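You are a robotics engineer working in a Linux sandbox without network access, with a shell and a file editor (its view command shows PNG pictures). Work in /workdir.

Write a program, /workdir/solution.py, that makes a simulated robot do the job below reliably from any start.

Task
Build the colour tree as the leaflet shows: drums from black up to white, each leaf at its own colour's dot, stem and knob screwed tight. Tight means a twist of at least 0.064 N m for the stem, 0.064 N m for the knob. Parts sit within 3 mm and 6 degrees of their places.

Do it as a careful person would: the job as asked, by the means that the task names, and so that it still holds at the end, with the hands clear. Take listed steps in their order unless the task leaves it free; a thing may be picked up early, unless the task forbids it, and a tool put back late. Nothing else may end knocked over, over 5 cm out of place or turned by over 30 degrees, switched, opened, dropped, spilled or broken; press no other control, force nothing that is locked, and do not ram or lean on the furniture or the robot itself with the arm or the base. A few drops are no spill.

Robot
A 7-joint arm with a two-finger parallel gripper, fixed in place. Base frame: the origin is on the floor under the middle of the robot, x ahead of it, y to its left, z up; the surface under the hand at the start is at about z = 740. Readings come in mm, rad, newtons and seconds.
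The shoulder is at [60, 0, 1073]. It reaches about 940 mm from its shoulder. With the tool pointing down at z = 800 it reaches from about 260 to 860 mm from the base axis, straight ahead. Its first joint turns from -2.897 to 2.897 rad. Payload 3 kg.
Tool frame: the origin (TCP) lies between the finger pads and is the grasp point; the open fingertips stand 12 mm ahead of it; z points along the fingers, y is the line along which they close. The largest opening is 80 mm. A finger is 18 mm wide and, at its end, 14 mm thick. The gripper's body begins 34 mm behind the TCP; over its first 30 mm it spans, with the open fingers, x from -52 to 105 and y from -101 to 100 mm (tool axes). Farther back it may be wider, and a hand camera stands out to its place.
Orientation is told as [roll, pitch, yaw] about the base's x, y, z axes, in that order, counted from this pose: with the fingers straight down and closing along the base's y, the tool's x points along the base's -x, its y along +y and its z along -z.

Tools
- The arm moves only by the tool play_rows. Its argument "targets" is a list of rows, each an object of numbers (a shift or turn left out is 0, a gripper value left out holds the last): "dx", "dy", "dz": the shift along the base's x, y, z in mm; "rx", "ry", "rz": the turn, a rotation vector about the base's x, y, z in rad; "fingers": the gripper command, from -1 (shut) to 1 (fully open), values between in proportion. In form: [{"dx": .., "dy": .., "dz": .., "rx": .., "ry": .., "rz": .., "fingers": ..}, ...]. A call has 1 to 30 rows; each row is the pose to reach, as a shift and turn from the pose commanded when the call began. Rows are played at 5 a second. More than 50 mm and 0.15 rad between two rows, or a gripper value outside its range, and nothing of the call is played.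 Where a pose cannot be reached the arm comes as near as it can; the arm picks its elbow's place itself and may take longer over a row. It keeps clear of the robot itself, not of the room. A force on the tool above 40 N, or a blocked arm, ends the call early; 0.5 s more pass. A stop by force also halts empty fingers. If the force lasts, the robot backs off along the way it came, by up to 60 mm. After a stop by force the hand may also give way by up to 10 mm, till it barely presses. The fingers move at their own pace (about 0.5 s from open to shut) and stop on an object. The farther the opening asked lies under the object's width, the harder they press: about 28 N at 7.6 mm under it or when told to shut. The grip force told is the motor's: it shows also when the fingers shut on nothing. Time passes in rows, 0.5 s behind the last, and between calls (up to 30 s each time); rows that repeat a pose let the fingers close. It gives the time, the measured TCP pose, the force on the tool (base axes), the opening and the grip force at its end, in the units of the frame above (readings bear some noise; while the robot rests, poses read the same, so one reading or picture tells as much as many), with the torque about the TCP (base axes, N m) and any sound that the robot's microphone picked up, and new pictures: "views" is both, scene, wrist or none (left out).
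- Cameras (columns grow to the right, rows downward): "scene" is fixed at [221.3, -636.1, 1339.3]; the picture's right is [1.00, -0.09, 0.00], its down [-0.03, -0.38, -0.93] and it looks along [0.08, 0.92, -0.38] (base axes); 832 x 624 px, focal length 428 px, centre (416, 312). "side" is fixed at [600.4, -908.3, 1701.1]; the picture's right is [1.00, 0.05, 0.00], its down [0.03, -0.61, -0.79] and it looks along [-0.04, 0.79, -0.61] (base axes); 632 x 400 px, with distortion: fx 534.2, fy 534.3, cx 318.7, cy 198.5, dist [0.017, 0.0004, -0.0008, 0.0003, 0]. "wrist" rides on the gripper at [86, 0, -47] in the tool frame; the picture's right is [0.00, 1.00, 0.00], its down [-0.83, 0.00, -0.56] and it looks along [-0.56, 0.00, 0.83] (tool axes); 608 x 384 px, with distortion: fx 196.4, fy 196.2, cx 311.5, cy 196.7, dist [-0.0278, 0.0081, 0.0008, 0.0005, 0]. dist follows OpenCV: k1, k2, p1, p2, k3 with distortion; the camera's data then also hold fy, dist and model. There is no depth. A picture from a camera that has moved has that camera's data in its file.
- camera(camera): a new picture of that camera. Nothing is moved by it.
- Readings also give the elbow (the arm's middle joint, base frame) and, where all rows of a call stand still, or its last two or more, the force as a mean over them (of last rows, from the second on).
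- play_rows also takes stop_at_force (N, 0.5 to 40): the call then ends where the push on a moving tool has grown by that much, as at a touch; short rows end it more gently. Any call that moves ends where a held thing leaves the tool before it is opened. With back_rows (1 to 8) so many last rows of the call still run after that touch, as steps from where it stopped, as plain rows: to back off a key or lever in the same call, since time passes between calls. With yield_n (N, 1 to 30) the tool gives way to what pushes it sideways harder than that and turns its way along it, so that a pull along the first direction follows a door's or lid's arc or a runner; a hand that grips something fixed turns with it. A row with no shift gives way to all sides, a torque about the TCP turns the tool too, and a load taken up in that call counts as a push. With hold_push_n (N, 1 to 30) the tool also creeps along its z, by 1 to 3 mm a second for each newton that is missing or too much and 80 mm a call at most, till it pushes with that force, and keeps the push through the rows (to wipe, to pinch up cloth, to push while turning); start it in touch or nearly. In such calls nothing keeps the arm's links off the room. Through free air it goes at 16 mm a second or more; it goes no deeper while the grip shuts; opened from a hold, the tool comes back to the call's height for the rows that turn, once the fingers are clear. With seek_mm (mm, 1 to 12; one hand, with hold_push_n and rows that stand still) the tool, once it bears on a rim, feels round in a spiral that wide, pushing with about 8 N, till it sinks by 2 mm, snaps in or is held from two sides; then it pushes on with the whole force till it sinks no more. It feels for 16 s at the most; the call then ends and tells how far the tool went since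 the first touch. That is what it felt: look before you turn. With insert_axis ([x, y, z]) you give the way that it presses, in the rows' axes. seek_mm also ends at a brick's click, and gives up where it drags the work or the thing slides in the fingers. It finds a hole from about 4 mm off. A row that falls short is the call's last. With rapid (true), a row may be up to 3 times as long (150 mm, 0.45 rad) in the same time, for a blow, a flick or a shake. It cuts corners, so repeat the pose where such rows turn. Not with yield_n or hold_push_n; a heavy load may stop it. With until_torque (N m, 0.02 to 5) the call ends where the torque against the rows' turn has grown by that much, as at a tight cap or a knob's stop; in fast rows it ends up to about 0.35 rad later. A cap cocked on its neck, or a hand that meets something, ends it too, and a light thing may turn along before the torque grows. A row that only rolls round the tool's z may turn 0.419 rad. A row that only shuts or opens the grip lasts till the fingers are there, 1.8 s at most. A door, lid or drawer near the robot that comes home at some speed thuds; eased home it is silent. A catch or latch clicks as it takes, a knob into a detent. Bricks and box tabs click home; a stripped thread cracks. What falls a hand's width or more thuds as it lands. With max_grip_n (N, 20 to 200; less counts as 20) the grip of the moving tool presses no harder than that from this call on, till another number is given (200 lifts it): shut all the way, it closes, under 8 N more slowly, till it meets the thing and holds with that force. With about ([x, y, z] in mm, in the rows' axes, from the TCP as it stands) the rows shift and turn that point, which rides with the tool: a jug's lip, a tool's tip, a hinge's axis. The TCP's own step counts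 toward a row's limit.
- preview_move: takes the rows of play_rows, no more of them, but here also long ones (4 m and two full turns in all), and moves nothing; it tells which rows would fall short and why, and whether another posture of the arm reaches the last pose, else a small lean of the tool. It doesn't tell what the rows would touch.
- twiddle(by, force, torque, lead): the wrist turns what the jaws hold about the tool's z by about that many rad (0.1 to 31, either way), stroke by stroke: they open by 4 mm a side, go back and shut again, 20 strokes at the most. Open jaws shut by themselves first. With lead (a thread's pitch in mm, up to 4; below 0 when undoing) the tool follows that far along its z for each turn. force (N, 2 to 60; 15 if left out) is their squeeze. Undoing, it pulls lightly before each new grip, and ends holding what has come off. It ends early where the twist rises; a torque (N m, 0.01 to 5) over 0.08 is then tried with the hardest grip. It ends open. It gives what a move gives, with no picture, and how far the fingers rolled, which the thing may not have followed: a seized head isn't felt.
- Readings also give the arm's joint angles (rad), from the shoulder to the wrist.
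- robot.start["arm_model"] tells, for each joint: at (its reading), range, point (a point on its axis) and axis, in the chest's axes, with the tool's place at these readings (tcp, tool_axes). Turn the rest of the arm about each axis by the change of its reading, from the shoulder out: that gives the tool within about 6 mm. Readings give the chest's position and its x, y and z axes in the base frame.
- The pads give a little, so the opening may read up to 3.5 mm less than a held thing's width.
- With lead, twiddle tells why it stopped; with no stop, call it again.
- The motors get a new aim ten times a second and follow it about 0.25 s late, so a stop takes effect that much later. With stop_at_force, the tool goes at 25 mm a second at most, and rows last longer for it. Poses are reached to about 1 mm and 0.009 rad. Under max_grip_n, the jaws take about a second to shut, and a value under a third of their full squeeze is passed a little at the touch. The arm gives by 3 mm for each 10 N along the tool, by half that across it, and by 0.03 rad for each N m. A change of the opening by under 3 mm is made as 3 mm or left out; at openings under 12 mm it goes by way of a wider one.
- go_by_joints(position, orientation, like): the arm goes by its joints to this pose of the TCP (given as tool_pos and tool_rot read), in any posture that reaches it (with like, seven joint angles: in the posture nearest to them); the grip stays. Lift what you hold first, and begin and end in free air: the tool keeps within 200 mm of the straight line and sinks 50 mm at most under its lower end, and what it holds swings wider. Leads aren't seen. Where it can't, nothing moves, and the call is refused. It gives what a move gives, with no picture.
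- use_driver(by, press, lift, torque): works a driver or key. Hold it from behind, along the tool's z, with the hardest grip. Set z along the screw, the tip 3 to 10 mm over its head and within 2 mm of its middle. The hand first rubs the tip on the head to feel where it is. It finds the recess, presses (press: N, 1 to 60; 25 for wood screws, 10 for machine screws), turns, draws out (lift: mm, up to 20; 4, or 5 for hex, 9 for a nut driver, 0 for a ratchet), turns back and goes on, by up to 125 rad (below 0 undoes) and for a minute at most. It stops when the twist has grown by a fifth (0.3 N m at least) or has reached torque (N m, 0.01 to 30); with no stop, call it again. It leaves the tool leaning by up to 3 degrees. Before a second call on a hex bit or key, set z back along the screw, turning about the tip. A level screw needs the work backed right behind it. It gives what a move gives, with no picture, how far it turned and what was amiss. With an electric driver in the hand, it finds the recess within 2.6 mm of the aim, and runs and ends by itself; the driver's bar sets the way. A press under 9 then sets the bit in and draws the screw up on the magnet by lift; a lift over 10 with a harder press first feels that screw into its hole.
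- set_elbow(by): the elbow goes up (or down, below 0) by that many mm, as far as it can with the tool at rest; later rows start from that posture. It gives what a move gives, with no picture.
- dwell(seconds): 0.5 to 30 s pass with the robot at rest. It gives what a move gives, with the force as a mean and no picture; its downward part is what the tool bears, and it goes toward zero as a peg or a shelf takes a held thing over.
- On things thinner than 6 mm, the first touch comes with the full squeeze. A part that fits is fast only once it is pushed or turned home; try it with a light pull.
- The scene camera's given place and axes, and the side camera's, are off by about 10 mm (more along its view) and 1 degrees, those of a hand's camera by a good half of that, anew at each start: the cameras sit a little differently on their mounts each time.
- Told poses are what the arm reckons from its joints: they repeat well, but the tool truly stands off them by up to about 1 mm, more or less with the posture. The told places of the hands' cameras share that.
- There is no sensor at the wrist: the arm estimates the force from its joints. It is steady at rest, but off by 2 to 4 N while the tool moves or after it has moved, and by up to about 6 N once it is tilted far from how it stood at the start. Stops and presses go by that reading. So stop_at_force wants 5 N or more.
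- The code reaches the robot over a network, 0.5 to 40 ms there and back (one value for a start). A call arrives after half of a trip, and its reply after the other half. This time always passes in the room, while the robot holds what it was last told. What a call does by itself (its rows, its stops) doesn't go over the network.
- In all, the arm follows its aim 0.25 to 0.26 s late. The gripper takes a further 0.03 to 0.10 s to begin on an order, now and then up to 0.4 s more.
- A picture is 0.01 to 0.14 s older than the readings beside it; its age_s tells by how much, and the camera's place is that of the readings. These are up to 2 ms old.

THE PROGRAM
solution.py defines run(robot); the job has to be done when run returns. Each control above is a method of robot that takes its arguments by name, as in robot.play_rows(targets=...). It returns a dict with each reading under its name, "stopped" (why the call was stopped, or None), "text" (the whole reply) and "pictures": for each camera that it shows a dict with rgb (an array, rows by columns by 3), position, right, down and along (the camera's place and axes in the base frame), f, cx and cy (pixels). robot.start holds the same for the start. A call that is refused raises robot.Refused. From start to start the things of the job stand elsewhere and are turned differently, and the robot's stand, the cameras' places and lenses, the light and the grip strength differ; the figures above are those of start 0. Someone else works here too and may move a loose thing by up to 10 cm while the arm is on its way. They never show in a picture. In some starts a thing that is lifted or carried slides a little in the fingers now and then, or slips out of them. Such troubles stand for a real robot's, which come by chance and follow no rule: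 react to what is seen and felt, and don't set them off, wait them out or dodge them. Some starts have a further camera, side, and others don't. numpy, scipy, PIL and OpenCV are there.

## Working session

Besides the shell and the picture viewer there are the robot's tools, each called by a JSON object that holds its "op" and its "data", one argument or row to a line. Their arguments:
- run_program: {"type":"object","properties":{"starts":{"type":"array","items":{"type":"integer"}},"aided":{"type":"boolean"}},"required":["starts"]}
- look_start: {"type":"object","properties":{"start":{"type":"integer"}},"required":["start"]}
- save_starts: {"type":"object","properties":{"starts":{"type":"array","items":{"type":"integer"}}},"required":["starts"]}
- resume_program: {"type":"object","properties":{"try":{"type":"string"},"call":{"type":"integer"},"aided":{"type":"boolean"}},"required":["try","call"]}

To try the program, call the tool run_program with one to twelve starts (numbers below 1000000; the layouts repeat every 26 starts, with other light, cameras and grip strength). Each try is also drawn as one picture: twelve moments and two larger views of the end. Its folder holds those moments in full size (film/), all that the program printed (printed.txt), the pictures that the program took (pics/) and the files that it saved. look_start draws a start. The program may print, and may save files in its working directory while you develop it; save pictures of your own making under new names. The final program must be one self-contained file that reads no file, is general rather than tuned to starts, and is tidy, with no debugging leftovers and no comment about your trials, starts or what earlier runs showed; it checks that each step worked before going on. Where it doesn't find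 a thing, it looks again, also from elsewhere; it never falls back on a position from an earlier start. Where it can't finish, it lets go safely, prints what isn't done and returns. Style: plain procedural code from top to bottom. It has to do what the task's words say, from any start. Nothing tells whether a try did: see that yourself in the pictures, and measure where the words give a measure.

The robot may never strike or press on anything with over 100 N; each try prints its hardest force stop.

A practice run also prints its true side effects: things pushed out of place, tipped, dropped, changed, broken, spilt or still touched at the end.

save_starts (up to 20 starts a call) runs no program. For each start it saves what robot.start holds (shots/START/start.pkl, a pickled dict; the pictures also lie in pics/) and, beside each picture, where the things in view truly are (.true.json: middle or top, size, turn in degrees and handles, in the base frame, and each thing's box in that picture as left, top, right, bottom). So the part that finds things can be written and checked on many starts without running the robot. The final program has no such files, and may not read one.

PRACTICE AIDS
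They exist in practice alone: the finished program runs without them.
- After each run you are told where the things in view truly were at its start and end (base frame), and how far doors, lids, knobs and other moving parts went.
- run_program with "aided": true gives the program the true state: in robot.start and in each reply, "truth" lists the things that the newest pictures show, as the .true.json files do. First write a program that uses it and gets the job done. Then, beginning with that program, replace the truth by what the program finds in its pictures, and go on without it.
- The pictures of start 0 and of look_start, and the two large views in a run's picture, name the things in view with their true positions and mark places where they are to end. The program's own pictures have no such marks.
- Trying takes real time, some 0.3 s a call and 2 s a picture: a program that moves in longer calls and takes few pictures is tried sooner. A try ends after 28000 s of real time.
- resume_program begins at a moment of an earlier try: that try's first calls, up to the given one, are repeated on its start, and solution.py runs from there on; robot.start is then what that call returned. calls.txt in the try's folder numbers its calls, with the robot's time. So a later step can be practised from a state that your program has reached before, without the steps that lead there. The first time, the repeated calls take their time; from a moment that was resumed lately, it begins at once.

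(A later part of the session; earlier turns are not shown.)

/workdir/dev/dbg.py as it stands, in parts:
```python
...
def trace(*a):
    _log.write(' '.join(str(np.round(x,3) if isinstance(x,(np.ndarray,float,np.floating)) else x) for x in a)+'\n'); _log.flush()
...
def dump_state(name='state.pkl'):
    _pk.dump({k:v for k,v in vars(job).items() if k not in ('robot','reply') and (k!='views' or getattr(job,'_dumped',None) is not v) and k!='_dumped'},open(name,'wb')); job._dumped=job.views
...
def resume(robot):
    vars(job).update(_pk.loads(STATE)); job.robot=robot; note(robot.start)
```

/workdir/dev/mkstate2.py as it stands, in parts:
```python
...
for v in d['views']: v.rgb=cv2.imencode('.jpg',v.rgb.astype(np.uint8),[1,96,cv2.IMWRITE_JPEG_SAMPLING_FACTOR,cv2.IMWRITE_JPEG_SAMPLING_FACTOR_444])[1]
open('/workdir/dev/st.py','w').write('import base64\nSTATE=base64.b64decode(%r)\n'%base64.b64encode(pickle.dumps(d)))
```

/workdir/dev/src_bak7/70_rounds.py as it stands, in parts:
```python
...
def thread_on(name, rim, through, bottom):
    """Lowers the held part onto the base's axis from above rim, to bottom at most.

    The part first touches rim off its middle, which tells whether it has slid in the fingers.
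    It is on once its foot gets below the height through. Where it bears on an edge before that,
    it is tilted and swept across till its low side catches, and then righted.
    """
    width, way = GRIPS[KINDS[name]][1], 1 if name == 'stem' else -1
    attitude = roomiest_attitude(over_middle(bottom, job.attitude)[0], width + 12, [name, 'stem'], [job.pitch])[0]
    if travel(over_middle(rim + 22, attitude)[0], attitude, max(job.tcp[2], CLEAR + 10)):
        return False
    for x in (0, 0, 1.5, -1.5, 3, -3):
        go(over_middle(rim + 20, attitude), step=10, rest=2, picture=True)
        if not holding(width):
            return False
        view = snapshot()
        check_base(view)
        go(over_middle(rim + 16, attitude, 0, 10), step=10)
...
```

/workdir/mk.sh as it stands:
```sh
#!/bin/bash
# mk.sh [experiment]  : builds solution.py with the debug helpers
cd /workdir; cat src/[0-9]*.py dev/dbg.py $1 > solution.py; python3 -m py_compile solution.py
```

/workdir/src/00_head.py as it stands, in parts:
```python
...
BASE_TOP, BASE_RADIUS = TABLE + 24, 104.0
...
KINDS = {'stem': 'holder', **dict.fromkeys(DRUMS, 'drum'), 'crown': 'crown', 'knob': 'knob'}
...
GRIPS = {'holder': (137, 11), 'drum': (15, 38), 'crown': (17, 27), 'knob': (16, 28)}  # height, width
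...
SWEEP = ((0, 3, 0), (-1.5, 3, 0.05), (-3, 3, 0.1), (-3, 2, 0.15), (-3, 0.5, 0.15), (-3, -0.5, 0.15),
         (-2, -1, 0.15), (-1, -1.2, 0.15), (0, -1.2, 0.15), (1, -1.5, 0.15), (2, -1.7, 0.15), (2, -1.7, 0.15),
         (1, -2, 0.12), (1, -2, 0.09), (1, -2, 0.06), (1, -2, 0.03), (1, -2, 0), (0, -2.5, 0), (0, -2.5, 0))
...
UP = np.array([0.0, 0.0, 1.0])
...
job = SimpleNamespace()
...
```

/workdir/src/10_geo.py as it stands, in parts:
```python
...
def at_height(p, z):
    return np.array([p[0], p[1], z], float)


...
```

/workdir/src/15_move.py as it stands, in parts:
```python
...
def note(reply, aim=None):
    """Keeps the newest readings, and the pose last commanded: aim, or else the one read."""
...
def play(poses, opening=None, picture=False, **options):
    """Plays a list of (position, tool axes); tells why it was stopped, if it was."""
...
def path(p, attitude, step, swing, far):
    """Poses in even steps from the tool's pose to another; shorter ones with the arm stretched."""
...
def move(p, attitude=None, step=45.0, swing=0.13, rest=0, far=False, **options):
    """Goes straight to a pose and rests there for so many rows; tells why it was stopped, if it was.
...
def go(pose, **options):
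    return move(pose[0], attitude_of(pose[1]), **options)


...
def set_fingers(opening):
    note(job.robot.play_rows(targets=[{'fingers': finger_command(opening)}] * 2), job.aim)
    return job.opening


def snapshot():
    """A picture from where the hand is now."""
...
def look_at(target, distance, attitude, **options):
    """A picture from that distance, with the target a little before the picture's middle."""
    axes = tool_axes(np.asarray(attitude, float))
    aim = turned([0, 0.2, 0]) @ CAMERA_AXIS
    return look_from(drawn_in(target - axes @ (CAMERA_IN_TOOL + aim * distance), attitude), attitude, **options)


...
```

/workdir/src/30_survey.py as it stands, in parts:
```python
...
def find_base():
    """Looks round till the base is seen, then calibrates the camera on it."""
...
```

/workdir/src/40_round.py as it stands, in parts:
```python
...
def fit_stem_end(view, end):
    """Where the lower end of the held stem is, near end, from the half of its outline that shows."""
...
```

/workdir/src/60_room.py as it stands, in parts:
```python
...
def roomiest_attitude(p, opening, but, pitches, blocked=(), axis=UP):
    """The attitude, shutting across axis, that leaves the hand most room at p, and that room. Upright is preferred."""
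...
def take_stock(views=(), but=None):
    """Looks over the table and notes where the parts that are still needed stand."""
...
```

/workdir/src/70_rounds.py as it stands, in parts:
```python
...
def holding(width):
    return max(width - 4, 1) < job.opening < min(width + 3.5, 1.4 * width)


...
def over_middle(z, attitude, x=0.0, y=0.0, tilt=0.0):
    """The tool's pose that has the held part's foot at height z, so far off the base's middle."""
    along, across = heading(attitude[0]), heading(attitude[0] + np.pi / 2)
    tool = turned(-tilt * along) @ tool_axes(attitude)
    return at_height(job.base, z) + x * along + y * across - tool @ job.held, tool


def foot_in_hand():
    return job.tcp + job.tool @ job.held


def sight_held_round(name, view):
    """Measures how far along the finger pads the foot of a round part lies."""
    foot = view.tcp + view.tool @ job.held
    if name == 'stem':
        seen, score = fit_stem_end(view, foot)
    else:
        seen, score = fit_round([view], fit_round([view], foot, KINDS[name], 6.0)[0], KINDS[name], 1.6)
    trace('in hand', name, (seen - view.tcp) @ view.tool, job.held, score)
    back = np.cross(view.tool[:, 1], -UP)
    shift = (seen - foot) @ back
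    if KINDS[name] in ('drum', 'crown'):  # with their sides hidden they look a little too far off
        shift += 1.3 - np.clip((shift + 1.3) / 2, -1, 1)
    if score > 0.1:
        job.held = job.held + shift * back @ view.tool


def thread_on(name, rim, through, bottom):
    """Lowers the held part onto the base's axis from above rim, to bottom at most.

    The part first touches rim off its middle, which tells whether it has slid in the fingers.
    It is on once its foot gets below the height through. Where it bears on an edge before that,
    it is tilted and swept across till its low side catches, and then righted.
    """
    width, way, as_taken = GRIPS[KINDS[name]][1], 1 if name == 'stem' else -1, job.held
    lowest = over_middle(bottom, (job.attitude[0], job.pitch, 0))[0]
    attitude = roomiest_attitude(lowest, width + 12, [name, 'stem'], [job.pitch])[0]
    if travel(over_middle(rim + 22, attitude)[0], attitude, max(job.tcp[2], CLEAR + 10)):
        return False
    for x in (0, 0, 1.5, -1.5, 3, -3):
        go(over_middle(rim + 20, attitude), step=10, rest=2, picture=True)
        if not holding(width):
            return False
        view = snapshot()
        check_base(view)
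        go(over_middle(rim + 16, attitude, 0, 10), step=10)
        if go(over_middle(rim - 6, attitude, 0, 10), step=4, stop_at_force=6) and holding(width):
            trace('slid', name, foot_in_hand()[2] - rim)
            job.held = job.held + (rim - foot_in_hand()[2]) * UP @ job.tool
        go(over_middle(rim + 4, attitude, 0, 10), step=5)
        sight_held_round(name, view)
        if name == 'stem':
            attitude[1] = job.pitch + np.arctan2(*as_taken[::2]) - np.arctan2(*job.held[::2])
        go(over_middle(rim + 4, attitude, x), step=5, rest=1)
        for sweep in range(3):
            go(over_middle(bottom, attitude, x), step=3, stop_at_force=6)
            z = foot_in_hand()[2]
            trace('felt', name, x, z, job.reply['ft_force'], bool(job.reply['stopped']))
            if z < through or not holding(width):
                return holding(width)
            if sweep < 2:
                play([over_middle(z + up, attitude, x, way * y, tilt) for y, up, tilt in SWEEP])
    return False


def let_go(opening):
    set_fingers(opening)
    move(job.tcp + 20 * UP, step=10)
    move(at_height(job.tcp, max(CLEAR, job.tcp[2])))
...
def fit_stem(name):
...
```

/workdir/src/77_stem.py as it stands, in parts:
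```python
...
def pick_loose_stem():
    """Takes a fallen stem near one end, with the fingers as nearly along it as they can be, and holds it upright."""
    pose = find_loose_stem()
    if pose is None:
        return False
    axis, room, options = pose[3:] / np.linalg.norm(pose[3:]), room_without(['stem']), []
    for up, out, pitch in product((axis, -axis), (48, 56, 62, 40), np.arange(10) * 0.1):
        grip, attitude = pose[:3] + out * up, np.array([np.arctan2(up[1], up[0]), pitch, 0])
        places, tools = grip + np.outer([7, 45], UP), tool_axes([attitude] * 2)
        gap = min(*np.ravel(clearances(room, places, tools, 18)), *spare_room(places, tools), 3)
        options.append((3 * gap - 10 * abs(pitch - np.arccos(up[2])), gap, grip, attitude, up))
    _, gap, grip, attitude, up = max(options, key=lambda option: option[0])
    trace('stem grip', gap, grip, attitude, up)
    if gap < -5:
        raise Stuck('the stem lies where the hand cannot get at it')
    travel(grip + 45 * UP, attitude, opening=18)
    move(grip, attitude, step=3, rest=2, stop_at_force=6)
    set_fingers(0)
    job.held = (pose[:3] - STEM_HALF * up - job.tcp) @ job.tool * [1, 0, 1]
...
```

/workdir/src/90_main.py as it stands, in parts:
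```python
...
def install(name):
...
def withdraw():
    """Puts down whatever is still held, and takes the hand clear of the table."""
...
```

View /workdir/v/a.png

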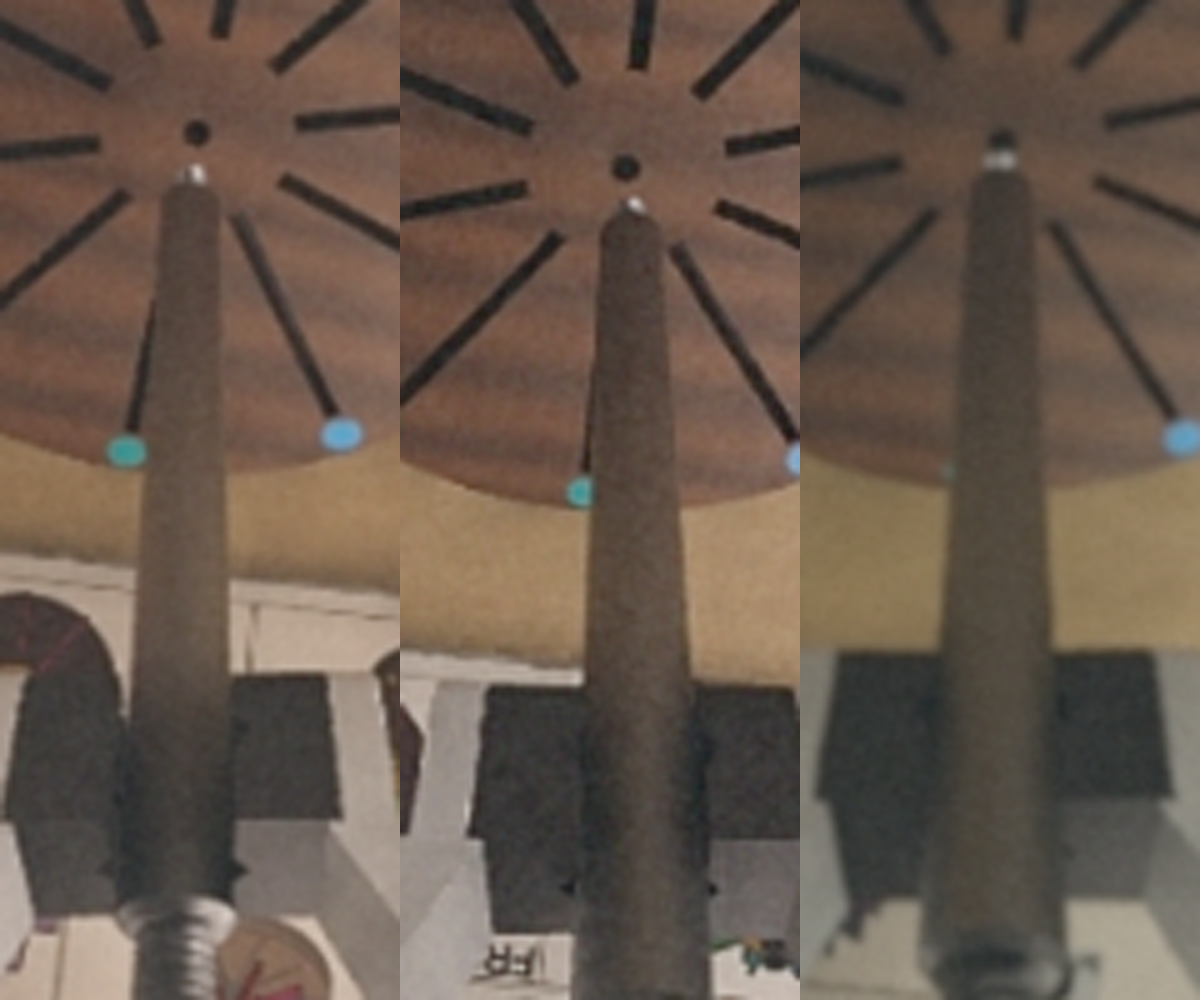

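```bash
cd /workdir && for r in runs/03[5-9]* runs/04[0-3]*; do n=$(grep -c "felt stem" $r/log.txt 2>/dev/null); [ "${n:-0}" -gt 3 ] && { echo $r; grep "felt stem\|in hand stem" $r/log.txt | cut -c1-100 | head -14; }; done 2>/dev/null | head -90;  for r in runs/03[5-9]* runs/04[0-3]*; do grep -c "felt stem" $r/log.txt 2>/dev/null; done | sort | uniq -c
```

```text
runs/036_start13
in hand stem [  3.772  -0.063 136.009] [ -0.111   0.    136.001] 0.431
felt stem 0 764.109 [1.4, -1.1, -0.4] True
felt stem 0 763.892 [-0.1, -1.5, 0.2] True
felt stem 0 763.603 [-0.2, -1.8, 0.9] True
in hand stem [  7.543  -0.992 135.58 ] [  3.771   0.001 135.593] 0.428
felt stem 0 755.434 [0.0, -2.9, -1.8] True
runs/037_start21
in hand stem [  3.      0.772 150.3  ] [ -0.828   0.    150.3  ] 0.316
felt stem 0 763.6 [-1.7, -0.6, 0.6] True
felt stem 0 763.494 [-0.1, -0.7, 1.0] True
felt stem 0 763.3 [-0.8, -1.3, 0.2] True
in hand stem [  6.776  -2.917 149.324] [  3.002  -0.004 149.308] 0.334
felt stem 0 763.972 [-0.1, -0.4, 0.9] True
felt stem 0 763.798 [-2.0, -1.5, 1.7] True
felt stem 0 763.575 [0.3, -0.7, 1.2] True
in hand stem [ 11.527  -2.781 148.695] [  6.776  -0.003 148.7  ] 0.312
felt stem 1.5 763.979 [-1.1, -0.7, 0.6] True
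felt stem 1.5 763.735 [-1.1, -0.6, -0.1] True
felt stem 1.5 763.3 [-0.8, -0.8, 0.9] True
in hand stem [ 15.436  -2.877 148.015] [ 11.527  -0.006 148.001] 0.314
felt stem -1.5 763.824 [-1.7, -1.0, -0.3] True
runs/038_start18
in hand stem [  3.545  -0.043 143.902] [  0.08   -0.075 143.902] 0.408
felt stem 0 764.056 [1.3, 0.4, -0.5] True
felt stem 0 763.856 [1.1, 2.8, 0.6] True
felt stem 0 763.555 [0.9, 1.2, -0.7] True
in hand stem [  7.989  -2.039 143.255] [  3.534  -0.075 143.357] 0.4
felt stem 0 764.025 [0.7, 0.4, 0.6] True
felt stem 0 756.423 [4.7, 4.3, -0.9] True
runs/038_start20
in hand stem [  3.77    0.142 147.211] [ -0.266   0.129 147.203] 0.362
felt stem 0 764.142 [0.8, 0.6, 3.8] True
felt stem 0 763.842 [1.9, 0.7, 2.5] True
felt stem 0 763.841 [0.5, 0.1, 2.5] True
in hand stem [  7.013  -3.127 146.78 ] [  3.758   0.128 146.858] 0.38
felt stem 0 764.055 [-0.4, -1.6, 1.6] True
felt stem 0 763.753 [1.1, 0.8, 2.5] True
felt stem 0 763.153 [-0.1, 0.8, 1.3] True
in hand stem [ 11.244  -2.338 145.819] [  6.974   0.125 146.036] 0.303
felt stem 1.5 763.94 [0.1, 0.7, 1.8] True
felt stem 1.5 763.748 [0.9, 0.2, 3.0] True
felt stem 1.5 763.541 [0.2, -0.5, 2.0] True
in hand stem [ 16.12   -1.624 144.91 ] [ 11.198   0.124 145.271] 0.309
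felt stem -1.5 764.306 [-0.7, 2.1, 1.9] True
runs/038_start22
in hand stem [ -0.363   0.427 143.904] [ -0.068  -0.076 143.901] 0.594
felt stem 0 763.799 [0.4, -0.4, 1.6] True
felt stem 0 763.498 [0.6, 1.3, 2.0] True
felt stem 0 763.199 [0.9, -0.4, 1.7] True
in hand stem [  5.09   -2.602 142.93 ] [ -0.365  -0.073 142.901] 0.424
felt stem 0 763.994 [-1.0, -0.2, 0.6] True
felt stem 0 763.592 [-0.5, -0.6, 0.5] True
felt stem 0 763.295 [0.3, 0.7, 1.6] True
in hand stem [ 11.411   0.899 142.193] [  5.069  -0.075 142.415] 0.416
felt stem 1.5 756.157 [-3.1, -0.8, -1.5] True
runs/038_start23
in hand stem [  2.894  -0.769 144.097] [  0.717   0.    144.099] 0.34
felt stem 0 763.975 [-0.3, -0.9, 0.6] True
felt stem 0 763.776 [-0.8, -0.7, 0.7] True
felt stem 0 763.576 [-2.5, -0.4, -0.2] True
in hand stem [  5.925  -0.287 143.705] [  2.886  -0.    143.772] 0.345
felt stem 0 763.774 [0.1, -1.9, -1.4] True
felt stem 0 763.573 [-2.0, -0.6, 1.1] True
felt stem 0 763.373 [-0.2, -0.1, -0.5] True
in hand stem [ 11.454   0.012 142.845] [  5.899   0.    143.079] 0.307
felt stem 1.5 755.997 [0.9, 1.1, -2.0] True
runs/038_start24
in hand stem [  2.967   0.289 147.914] [ -0.29    0.056 147.902] 0.388
felt stem 0 763.857 [1.9, -1.8, 0.1] True
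felt stem 0 763.356 [0.9, -1.1, 0.1] True
felt stem 0 763.255 [0.1, -1.9, 0.5] True
in hand stem [  6.618  -3.629 147.094] [  2.95    0.056 147.171] 0.273
felt stem 0 763.965 [1.0, -1.4, 1.3] True
felt stem 0 763.358 [0.0, -1.7, 0.5] True
felt stem 0 763.262 [0.4, -1.8, 1.3] True
in hand stem [ 11.574  -2.472 146.13 ] [  6.585   0.055 146.352] 0.348
felt stem 1.5 756.017 [4.3, 0.4, 1.0] True
runs/042_start99
in hand stem [  4.784  -0.668 128.819] [  1.176   0.    128.806] 0.409
felt stem 0 764.192 [0.2, -0.9, 1.8] True
felt stem 0 763.992 [-0.6, 0.4, 2.0] True
felt stem 0 763.694 [0.3, 0.8, 1.8] True
in hand stem [  8.773  -0.765 128.262] [  4.767  -0.    128.412] 0.393
felt stem 0 756.741 [1.3, 3.1, 0.8] True
      3 0
     33 1
      1 18
     14 2
      1 26
      2 4
      1 5
      3 7
```

```bash
cd /workdir && grep -n "" runs/049_start110/calls.txt | sed -n 88,104p; cat > dev/x42.py <<'EOF'
def meas(tag,attitude):
    go(over_middle(BASE_TOP+12,attitude,0,10),step=5,rest=2,picture=True); v=snapshot()
    seen,score=fit_stem_end(v,v.tcp+v.tool@job.held); h=(seen-v.tcp)@v.tool
    print(tag,h.round(2),round(score,2)); return h
def run(robot):
    resume(robot); job.part='stem'; job.base=np.array([559.694,347.048,0.16]); job.held=np.array([2.09,0,138.6]); job.pitch=0.0
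    attitude=np.array([1.001,0,0])
    meas('start',attitude)
    for k in range(3):
        go(over_middle(BASE_TOP-6,attitude,0,10),step=4,stop_at_force=6); print(foot_in_hand()[2],job.reply['ft_force'])
        h=meas('touch',attitude)
    for k in range(6):
        job.held=h*[1,0,1]; attitude[1]=-np.arctan2(h[0],h[2])
        go(over_middle(BASE_TOP+4,attitude),step=5,rest=1)
        go(over_middle(BASE_TOP-12,attitude),step=3,stop_at_force=6); z=foot_in_hand()[2]; print('felt',z)
        if z<760: break
        if k>1:
            play([over_middle(z+up,attitude,0,y,tilt) for y,up,tilt in SWEEP])
            go(over_middle(BASE_TOP-12,attitude),step=3,stop_at_force=6); z=foot_in_hand()[2]; print('felt',z)
            if z<760: break
        move(job.tcp+10*UP,step=5)
        h=meas('descent',attitude)
EOF
./mk.sh "dev/st.py dev/x42.py"
```

```text
88:88 228.7 s play_rows
89:89 230.8 s play_rows
90:90 231.6 s play_rows
91:91 237.0 s play_rows
92:92 238.7 s play_rows
93:93 240.9 s play_rows
94:94 245.4 s play_rows
95:95 246.5 s play_rows
96:96 247.4 s play_rows
97:97 248.1 s play_rows
98:98 248.9 s play_rows
99:99 249.6 s play_rows
100:100 251.2 s go_by_joints
101:101 252.3 s play_rows
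102:102 253.4 s play_rows
103:103 254.4 s play_rows
104:104 256.2 s play_rows
```

{"op": "resume_program", "data": {
  "try": "049_start110",
  "call": 102
}}

```text
start 110: the program ran to its end; ended at 267 s after 9 calls; force stops 1, the hardest at 40 N; side effects: tree stem is still touched; picture: runs/050_start110/film.png
truly, at the start (base frame, mm): red colour leaf middle [750.0, 237.0, 813.0], turned -123.0 degrees; orange colour leaf middle [406.0, 584.0, 813.0], turned -141.0 degrees; yellow colour leaf middle [814.0, 196.0, 813.0], turned -123.0 degrees; lime colour leaf middle [477.0, 495.0, 813.0], turned -141.0 degrees; green colour leaf middle [382.0, 613.0, 813.0], turned -141.0 degrees; teal colour leaf middle [787.0, 223.0, 813.0], turned -123.0 degrees; light blue colour leaf middle [454.0, 524.0, 813.0], turned -141.0 degrees; dark blue colour leaf middle [846.0, 175.0, 813.0], turned -123.0 degrees; purple colour leaf middle [718.0, 258.0, 813.0], turned -123.0 degrees; pink colour leaf middle [430.0, 554.0, 813.0], turned -141.0 degrees; black drum middle [624.0, 142.0, 752.0], turned 66.0 degrees; dark grey drum middle [255.0, 422.0, 752.0], turned 113.0 degrees; mid grey drum middle [163.0, 502.0, 752.0], turned -40.0 degrees; pale grey drum middle [471.0, 196.0, 752.0], turned -37.0 degrees; white drum middle [283.0, 493.0, 752.0], turned 105.0 degrees; crown disc middle [727.0, 95.0, 747.0], turned 176.0 degrees
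truly, at the end (base frame, mm): red colour leaf middle [750.0, 237.0, 813.0], turned -123.0 degrees; orange colour leaf middle [406.0, 584.0, 813.0], turned -141.0 degrees; yellow colour leaf middle [814.0, 196.0, 813.0], turned -123.0 degrees; lime colour leaf middle [477.0, 495.0, 813.0], turned -141.0 degrees; green colour leaf middle [382.0, 613.0, 813.0], turned -141.0 degrees; teal colour leaf middle [787.0, 223.0, 813.0], turned -123.0 degrees; light blue colour leaf middle [454.0, 524.0, 813.0], turned -141.0 degrees; dark blue colour leaf middle [846.0, 175.0, 813.0], turned -123.0 degrees; purple colour leaf middle [718.0, 258.0, 813.0], turned -123.0 degrees; pink colour leaf middle [430.0, 554.0, 813.0], turned -141.0 degrees; black drum middle [624.0, 142.0, 752.0], turned 66.0 degrees; dark grey drum middle [255.0, 422.0, 752.0], turned 113.0 degrees; mid grey drum middle [163.0, 502.0, 752.0], turned -40.0 degrees; pale grey drum middle [471.0, 196.0, 752.0], turned -37.0 degrees; white drum middle [283.0, 493.0, 752.0], turned 105.0 degrees; crown disc middle [727.0, 95.0, 747.0], turned 176.0 degrees
start [  1.12  -0.21 138.6 ] 0.46
764.2017324963906 [1.8, 0.9, 0.7]
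touch [  2.72   0.42 138.6 ] 0.44
764.2102893609809 [1.2, -0.4, 0.1]
touch [  4.28   0.27 138.6 ] 0.38
763.9017324963907 [1.1, 0.7, -0.7]
touch [  5.16   0.54 138.59] 0.4
felt 756.6190851423024
```

```bash
cd /workdir && python3 - <<'EOF'
import sys; sys.path.insert(0,'/workdir/dev'); from ed import *
sub('src/70_rounds.py',"""        sight_held_round(name, view)
        if name == 'stem':
            attitude[1] = job.pitch + np.arctan2(*as_taken[::2]) - np.arctan2(*job.held[::2])
""","""        sight_held_round(name, snapshot() if name == 'stem' else view)  # a touch may swing the stem
        if name == 'stem':
            attitude[1] = -np.arctan2(job.held[0], job.held[2])
""")
sub('src/70_rounds.py',"""    width, way, as_taken = GRIPS[KINDS[name]][1], 1 if name == 'stem' else -1, job.held
    lowest = over_middle(bottom, (job.attitude[0], job.pitch, 0))[0]
    attitude = roomiest_attitude(lowest, width + 12, [name, 'stem'], [job.pitch])[0]
""","""    width, way = GRIPS[KINDS[name]][1], 1 if name == 'stem' else -1
    attitude = roomiest_attitude(over_middle(bottom, job.attitude)[0], width + 12, [name, 'stem'], [job.pitch])[0]
""")
EOF
cat > dev/x42.py <<'EOF'
def run(robot):
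    resume(robot); job.part='stem'; job.base=np.array([559.694,347.048,0.16]); job.held=np.array([2.09,0,138.6]); job.pitch=0.0
    global pick_round
    pick_round=lambda name: None
    try: print('fitted',fit_stem('stem'))
    except Stuck as e: print('stuck',e)
    look_at(at_height(job.base,830),230,(1.0,-0.4,0))
EOF
./mk.sh "dev/st.py dev/x42.py"
```

```text
(no output)
```

{"op": "resume_program", "data": {
  "try": "049_start110",
  "call": 102
}}

```text
start 110: the program ran to its end; ended at 377 s after 72 calls; force stops 0; side effects: tree stem is still touched; picture: runs/051_start110/film.png
truly, at the start (base frame, mm): red colour leaf middle [750.0, 237.0, 813.0], turned -123.0 degrees; orange colour leaf middle [406.0, 584.0, 813.0], turned -141.0 degrees; yellow colour leaf middle [814.0, 196.0, 813.0], turned -123.0 degrees; lime colour leaf middle [477.0, 495.0, 813.0], turned -141.0 degrees; green colour leaf middle [382.0, 613.0, 813.0], turned -141.0 degrees; teal colour leaf middle [787.0, 223.0, 813.0], turned -123.0 degrees; light blue colour leaf middle [454.0, 524.0, 813.0], turned -141.0 degrees; dark blue colour leaf middle [846.0, 175.0, 813.0], turned -123.0 degrees; purple colour leaf middle [718.0, 258.0, 813.0], turned -123.0 degrees; pink colour leaf middle [430.0, 554.0, 813.0], turned -141.0 degrees; black drum middle [624.0, 142.0, 752.0], turned 66.0 degrees; dark grey drum middle [255.0, 422.0, 752.0], turned 113.0 degrees; mid grey drum middle [163.0, 502.0, 752.0], turned -40.0 degrees; pale grey drum middle [471.0, 196.0, 752.0], turned -37.0 degrees; white drum middle [283.0, 493.0, 752.0], turned 105.0 degrees; crown disc middle [727.0, 95.0, 747.0], turned 176.0 degrees
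truly, at the end (base frame, mm): red colour leaf middle [750.0, 237.0, 813.0], turned -123.0 degrees; orange colour leaf middle [406.0, 584.0, 813.0], turned -141.0 degrees; yellow colour leaf middle [814.0, 196.0, 813.0], turned -123.0 degrees; lime colour leaf middle [477.0, 495.0, 813.0], turned -141.0 degrees; green colour leaf middle [382.0, 613.0, 813.0], turned -141.0 degrees; teal colour leaf middle [787.0, 223.0, 813.0], turned -123.0 degrees; light blue colour leaf middle [454.0, 524.0, 813.0], turned -141.0 degrees; dark blue colour leaf middle [846.0, 175.0, 813.0], turned -123.0 degrees; purple colour leaf middle [718.0, 258.0, 813.0], turned -123.0 degrees; pink colour leaf middle [430.0, 554.0, 813.0], turned -141.0 degrees; black drum middle [624.0, 142.0, 752.0], turned 66.0 degrees; dark grey drum middle [255.0, 422.0, 752.0], turned 113.0 degrees; mid grey drum middle [163.0, 502.0, 752.0], turned -40.0 degrees; pale grey drum middle [471.0, 196.0, 752.0], turned -37.0 degrees; white drum middle [283.0, 493.0, 752.0], turned 105.0 degrees; crown disc middle [727.0, 95.0, 747.0], turned 176.0 degrees
fitted False
```

```bash
cd /workdir && grep -v "^play" runs/051_start110/log.txt | cut -c1-530 | head -50
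```

```text
attitude [1.001 0.    0.   ] 30.0 128.248
view 1
base [559.502 346.947   0.16 ] [-0.192 -0.101 -0.   ] 10 10 0.121
slid stem 0.407
view 2
in hand stem [  1.284   0.046 139.011] [  2.089   0.001 139.007] 0.446
felt stem 0 763.784 [2.0, 1.4, -0.3] True
felt stem 0 763.392 [3.9, 2.7, 0.7] True
felt stem 0 762.59 [1.9, 0.9, 1.3] True
view 3
base [559.733 346.876   0.16 ] [ 0.231 -0.071 -0.   ] 10 10 0.111
slid stem -1.213
view 4
in hand stem [  8.342  -0.262 137.748] [  1.264   0.004 137.798] 0.302
felt stem 0 763.902 [-1.6, 3.0, 0.6] True
felt stem 0 763.104 [1.1, 2.5, 1.0] True
felt stem 0 762.4 [2.7, -0.1, 1.2] True
view 5
base [559.906 347.262   0.16 ] [0.173 0.386 0.001] 10 10 0.147
slid stem -1.7
view 6
in hand stem [ 14.166   0.021 135.648] [  8.244   0.008 136.051] 0.268
felt stem 1.5 764.016 [0.2, 1.5, -2.5] True
felt stem 1.5 763.515 [2.6, 2.8, 0.2] True
felt stem 1.5 763.021 [1.7, 3.7, 1.3] True
view 7
base [559.675 347.107   0.16 ] [-0.231 -0.156  0.   ] 10 10 0.122
view 8
in hand stem [ 19.85   -1.268 135.086] [ 14.166   0.008 135.648] 0.269
felt stem -1.5 762.461 [1.7, 2.5, -0.4] True
felt stem -1.5 761.861 [3.5, 2.0, 1.5] True
felt stem -1.5 761.366 [3.1, -0.1, -1.2] True
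view 9
base [559.695 347.183   0.161] [0.02  0.077 0.   ] 10 10 0.184
slid stem -3.138
view 10
in hand stem [ 29.127  -0.97  130.579] [ 19.391  -0.008 131.985] 0.202
felt stem 3 764.108 [3.5, 1.3, -0.6] True
felt stem 3 763.412 [1.7, 1.4, 0.9] True
felt stem 3 762.112 [0.6, -0.5, 0.1] True
view 11
base [559.831 347.306   0.161] [0.137 0.123 0.   ] 8 8 0.137
slid stem -1.892
view 12
in hand stem [ 38.563  -1.51  126.531] [ 28.714  -0.004 128.737] 0.193
felt stem -3 764.021 [1.1, 1.2, 0.6] True
felt stem -3 763.825 [1.7, 2.8, 1.4] True
felt stem -3 762.72 [1.6, 1.8, 1.1] True
view 13
```

```bash
cd /workdir && python3 - <<'EOF'
import sys; sys.path.insert(0,'/workdir/dev'); from ed import *
sub('src/70_rounds.py',"""        go(over_middle(rim + 4, attitude, 0, 10), step=5)
        sight_held_round(name, snapshot() if name == 'stem' else view)  # a touch may swing the stem
        if name == 'stem':
            attitude[1] = -np.arctan2(job.held[0], job.held[2])
        go(over_middle(rim + 4, attitude, x), step=5, rest=1)
        for sweep in range(3):
            go(over_middle(bottom, attitude, x), step=3, stop_at_force=6)
            z = foot_in_hand()[2]
            trace('felt', name, x, z, job.reply['ft_force'], bool(job.reply['stopped']))
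            if z < through or not holding(width):
                return holding(width)
            if sweep < 2:
                play([over_middle(z + up, attitude, x, way * y, tilt) for y, up, tilt in SWEEP])
    return False
""","""        go(over_middle(rim + 4, attitude, 0, 10), step=5)
        if name != 'stem':
            sight_held_round(name, view)
        for sweep in range(3):
            if name == 'stem':  # each touch may have swung it
                go(over_middle(rim + 4, attitude, 0, 10), step=5, picture=True)
                sight_held_round(name, snapshot())
                attitude[1] = -np.arctan2(job.held[0], job.held[2])
            if name == 'stem' or not sweep:
                go(over_middle(rim + 4, attitude, x), step=5, rest=1)
            if sweep:
                play([over_middle(z + up, attitude, x, way * y, tilt) for y, up, tilt in SWEEP])
            go(over_middle(bottom, attitude, x), step=3, stop_at_force=6)
            z = foot_in_hand()[2]
            trace('felt', name, x, z, job.reply['ft_force'], bool(job.reply['stopped']))
            if z < through or not holding(width):
                return holding(width)
    return False
""")
EOF
./mk.sh "dev/st.py dev/x42.py"
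```

```text
(no output)
```

{"op": "resume_program", "data": {
  "try": "049_start110",
  "call": 102
}}

```text
start 110: the program ran to its end; ended at 386 s after 28 calls; force stops 1, the hardest at 40 N; side effects: none; picture: runs/052_start110/film.png
truly, at the start (base frame, mm): red colour leaf middle [750.0, 237.0, 813.0], turned -123.0 degrees; orange colour leaf middle [406.0, 584.0, 813.0], turned -141.0 degrees; yellow colour leaf middle [814.0, 196.0, 813.0], turned -123.0 degrees; lime colour leaf middle [477.0, 495.0, 813.0], turned -141.0 degrees; green colour leaf middle [382.0, 613.0, 813.0], turned -141.0 degrees; teal colour leaf middle [787.0, 223.0, 813.0], turned -123.0 degrees; light blue colour leaf middle [454.0, 524.0, 813.0], turned -141.0 degrees; dark blue colour leaf middle [846.0, 175.0, 813.0], turned -123.0 degrees; purple colour leaf middle [718.0, 258.0, 813.0], turned -123.0 degrees; pink colour leaf middle [430.0, 554.0, 813.0], turned -141.0 degrees; black drum middle [624.0, 142.0, 752.0], turned 66.0 degrees; dark grey drum middle [255.0, 422.0, 752.0], turned 113.0 degrees; mid grey drum middle [163.0, 502.0, 752.0], turned -40.0 degrees; pale grey drum middle [471.0, 196.0, 752.0], turned -37.0 degrees; white drum middle [283.0, 493.0, 752.0], turned 105.0 degrees; crown disc middle [727.0, 95.0, 747.0], turned 176.0 degrees
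truly, at the end (base frame, mm): red colour leaf middle [750.0, 237.0, 813.0], turned -123.0 degrees; orange colour leaf middle [406.0, 584.0, 813.0], turned -141.0 degrees; yellow colour leaf middle [814.0, 196.0, 813.0], turned -123.0 degrees; lime colour leaf middle [477.0, 495.0, 813.0], turned -141.0 degrees; green colour leaf middle [382.0, 613.0, 813.0], turned -141.0 degrees; teal colour leaf middle [787.0, 223.0, 813.0], turned -123.0 degrees; light blue colour leaf middle [454.0, 524.0, 813.0], turned -141.0 degrees; dark blue colour leaf middle [846.0, 175.0, 813.0], turned -123.0 degrees; purple colour leaf middle [718.0, 258.0, 813.0], turned -123.0 degrees; pink colour leaf middle [430.0, 554.0, 813.0], turned -141.0 degrees; black drum middle [624.0, 142.0, 752.0], turned 66.0 degrees; dark grey drum middle [255.0, 422.0, 752.0], turned 113.0 degrees; mid grey drum middle [163.0, 502.0, 752.0], turned -40.0 degrees; pale grey drum middle [471.0, 196.0, 752.0], turned -37.0 degrees; white drum middle [283.0, 493.0, 752.0], turned 105.0 degrees; crown disc middle [727.0, 95.0, 747.0], turned 176.0 degrees
fitted True
```

```bash
cd /workdir && grep -v "^play\|^view\|^base" runs/052_start110/log.txt | cut -c1-530 | head -50
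```

```text
attitude [1.001 0.    0.   ] 30.0 128.248
slid stem 0.305
in hand stem [  1.867   0.026 138.906] [  2.089   0.001 138.905] 0.443
felt stem 0 763.783 [1.5, 2.6, 0.4] True
in hand stem [  3.102   0.637 138.885] [  1.867   0.001 138.906] 0.463
felt stem 0 763.582 [1.8, 1.3, 0.6] True
in hand stem [  6.489  -0.291 138.816] [  3.102   0.001 138.886] 0.388
felt stem 0 756.534 [-1.5, 0.6, -1.3] True
twiddle | time_s: 340.7; tool_pos: [558.8, 345.3, 880.6]; ft_force: [-0.4, -0.9, -0.1]; mean force: [-0.21, 0.06, 0.03]; wrist_torque: [0.01, -0.09, 0.06]; opening: 19.5; grip_force: 0.1; stops so far: 1, the hardest at 40 N; fingers rolled: 18.5; strokes: 7
twiddle | time_s: 379.5; tool_pos: [558.4, 345.0, 879.3]; ft_force: [1.9, 0.3, 0.0]; mean force: [1.82, 0.22, 0.09]; wrist_torque: [-0.16, 0.13, -0.15]; opening: 19.5; grip_force: 0.1; stops so far: 1, the hardest at 40 N; fingers rolled: 6.196; strokes: 5; stopped: the twist at the wrist rose to the torque asked for
```

```bash
cd /workdir && grep  "^play\|^felt" runs/052_start110/log.txt | cut -c1-230 | tail -14; grep -h "felt stem 0 75" -B1 runs/042_start9[2367]/log.txt | cut -c1-200
```

```text
play [559.9 347.  902.4] [ 1.004 -0.026  0.002] err [0.468 0.119 2.197] F [1.1, 2.5, 3.6] 11.5  t 270.6 q3 -0.01
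play [560.2 347.5 902.5] [ 1.003 -0.028  0.   ] err [ 0.768  0.619 11.579] F [1.8, 1.3, 0.6] 11.4 stopped in row 3: the force on the tool changed by as much a t 271.8 q3 -0.01
felt stem 0 763.582 [1.8, 1.3, 0.6] True
play [550.2 351.5 907. ] [ 0.995 -0.021 -0.004] err [-0.81  -0.773  0.079] F [0.8, 0.3, -2.1] 11.4  t 272.9 q3 -0.01
play [559.4 346.6 906.4] [ 0.995 -0.042 -0.002] err [-0.032 -0.281 -0.567] F [1.6, 1.2, -0.6] 11.4  t 274.2 q3 -0.007
play [559.  346.4 900.2] [ 1.005 -0.045  0.002] err [-0.432 -0.481  0.152] F [-1.5, 3.0, -0.1] 11.5  t 278.5 q3 0.003
play [559.2 344.4 895.5] [ 1.004 -0.045  0.002] err [-0.232 -2.481  4.533] F [-1.5, 0.6, -1.3] 11.5 stopped in row 4: the force on the tool passed its limit at  t 279.7 q3 0.003
felt stem 0 756.534 [-1.5, 0.6, -1.3] True
play [559.8 347.9 885.8] [ 1.002 -0.002 -0.002] err [0.369 1.019 0.266] F [0.3, 0.9, -1.4] 21.4  t 282.1 q3 -0.005
play [558.  344.5 899. ] [ 0.962 -0.013  0.002] err [-0.4 -0.6 -0.3] F [1.0, 0.2, -0.4] 29.5  t 381.3 q3 0.044
play [557.8 344.4 954.4] [ 0.962 -0.014  0.002] err [-0.2 -0.1 -0.6] F [1.9, 0.9, -3.3] 29.5  t 382.2 q3 0.051
play [ 557.5  344.5 1075.5] [ 0.962 -0.014  0.002] err [-0.3  0.1  0.5] F [2.5, 1.9, -3.4] 29.5  t 383.3 q3 0.063
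play [ 523.1  290.2 1075. ] [ 1.005 -0.401  0.002] err [-0.012 -0.117  0.   ] F [1.2, 2.5, 0.8] 29.5  t 384.4 q3 0.024
play [523.  290.3 981.1] [ 1.002 -0.4   -0.005] err [-0.112 -0.017  0.055] F [1.3, 2.4, 0.2] 29.5  t 385.9 q3 0.033
play [523.1 240.5 885. ] [0.872 0.    0.   ] err [-0.419  0.014  4.2  ] F [0.2, -0.4, 1.2] 11.5 stopped in row 6: the force on the tool changed by as much a t 125.4 q3 0.01
felt stem 0 756.2 [0.2, -0.4, 1.2] True
--
play [558.9 277.  885.6] [ 0.897 -0.033 -0.002] err [0.577 1.538 4.564] F [2.3, 2.9, -2.5] 11.5 stopped in row 4: the force on the tool changed by as much a t 132.0 q3 -0.251
felt stem 0 756.57 [2.3, 2.9, -2.5] True
--
play [595.1 241.1 885.6] [ 0.813 -0.023 -0.002] err [1.336 1.388 4.86 ] F [3.0, 3.6, -0.7] 11.4 stopped in row 6: the force on the tool changed by as much a t 123.5 q3 -0.25
felt stem 0 756.86 [3.0, 3.6, -0.7] True
--
play [629.1 276.7 886. ] [ 0.847 -0.022  0.   ] err [0.632 1.106 4.859] F [3.2, 1.0, -1.0] 11.3 stopped in row 6: the force on the tool changed by as much a t 123.8 q3 0.026
felt stem 0 756.861 [3.2, 1.0, -1.0] True
```

```bash
cd /workdir && python3 - <<'EOF'
import sys; sys.path.insert(0,'/workdir/dev'); from ed import *
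sub('src/77_stem.py',"(48, 56, 62, 40)","(40, 48, 56)")
sub('src/77_stem.py',"3 * gap - 10 * abs(pitch - np.arccos(up[2]))","3 * gap - 10 * abs(pitch - np.arccos(up[2])) - out / 8")
EOF
cat > dev/x43.py <<'EOF'
def drop_stem(rng):
    pick_round('stem')
    a=job.tcp.copy(); t=rng.uniform(-0.2,1); b=at_height(job.base,a[2])
    p=a+max(t,0)*(b-a)+min(t,0)*230*UP+rng.normal(size=3)*[4,4,0]
    move(p,job.attitude+rng.normal(size=3)*0.02); trace('DROP',p,t)
    set_fingers(20); move(at_height(job.tcp,1075))
def run(robot):
    job.robot, job.mount, job.part = robot, np.zeros(7), None
    job.parts, job.lights, job.slots, job.home, job.done = {}, {}, {}, {}, []
    note(robot.start)
    take_stock(find_base()); job.first_views=job.views; dump_state('state_first.pkl')
    drop_stem(np.random.default_rng(int(abs(job.tcp[0])*10)))
    try:
        install('stem'); print('OK')
    except Exception as e:
        print('FAIL',e); import traceback; trace(traceback.format_exc())
    withdraw()
EOF
./mk.sh "dev/x43.py"
```

```text
(no output)
```

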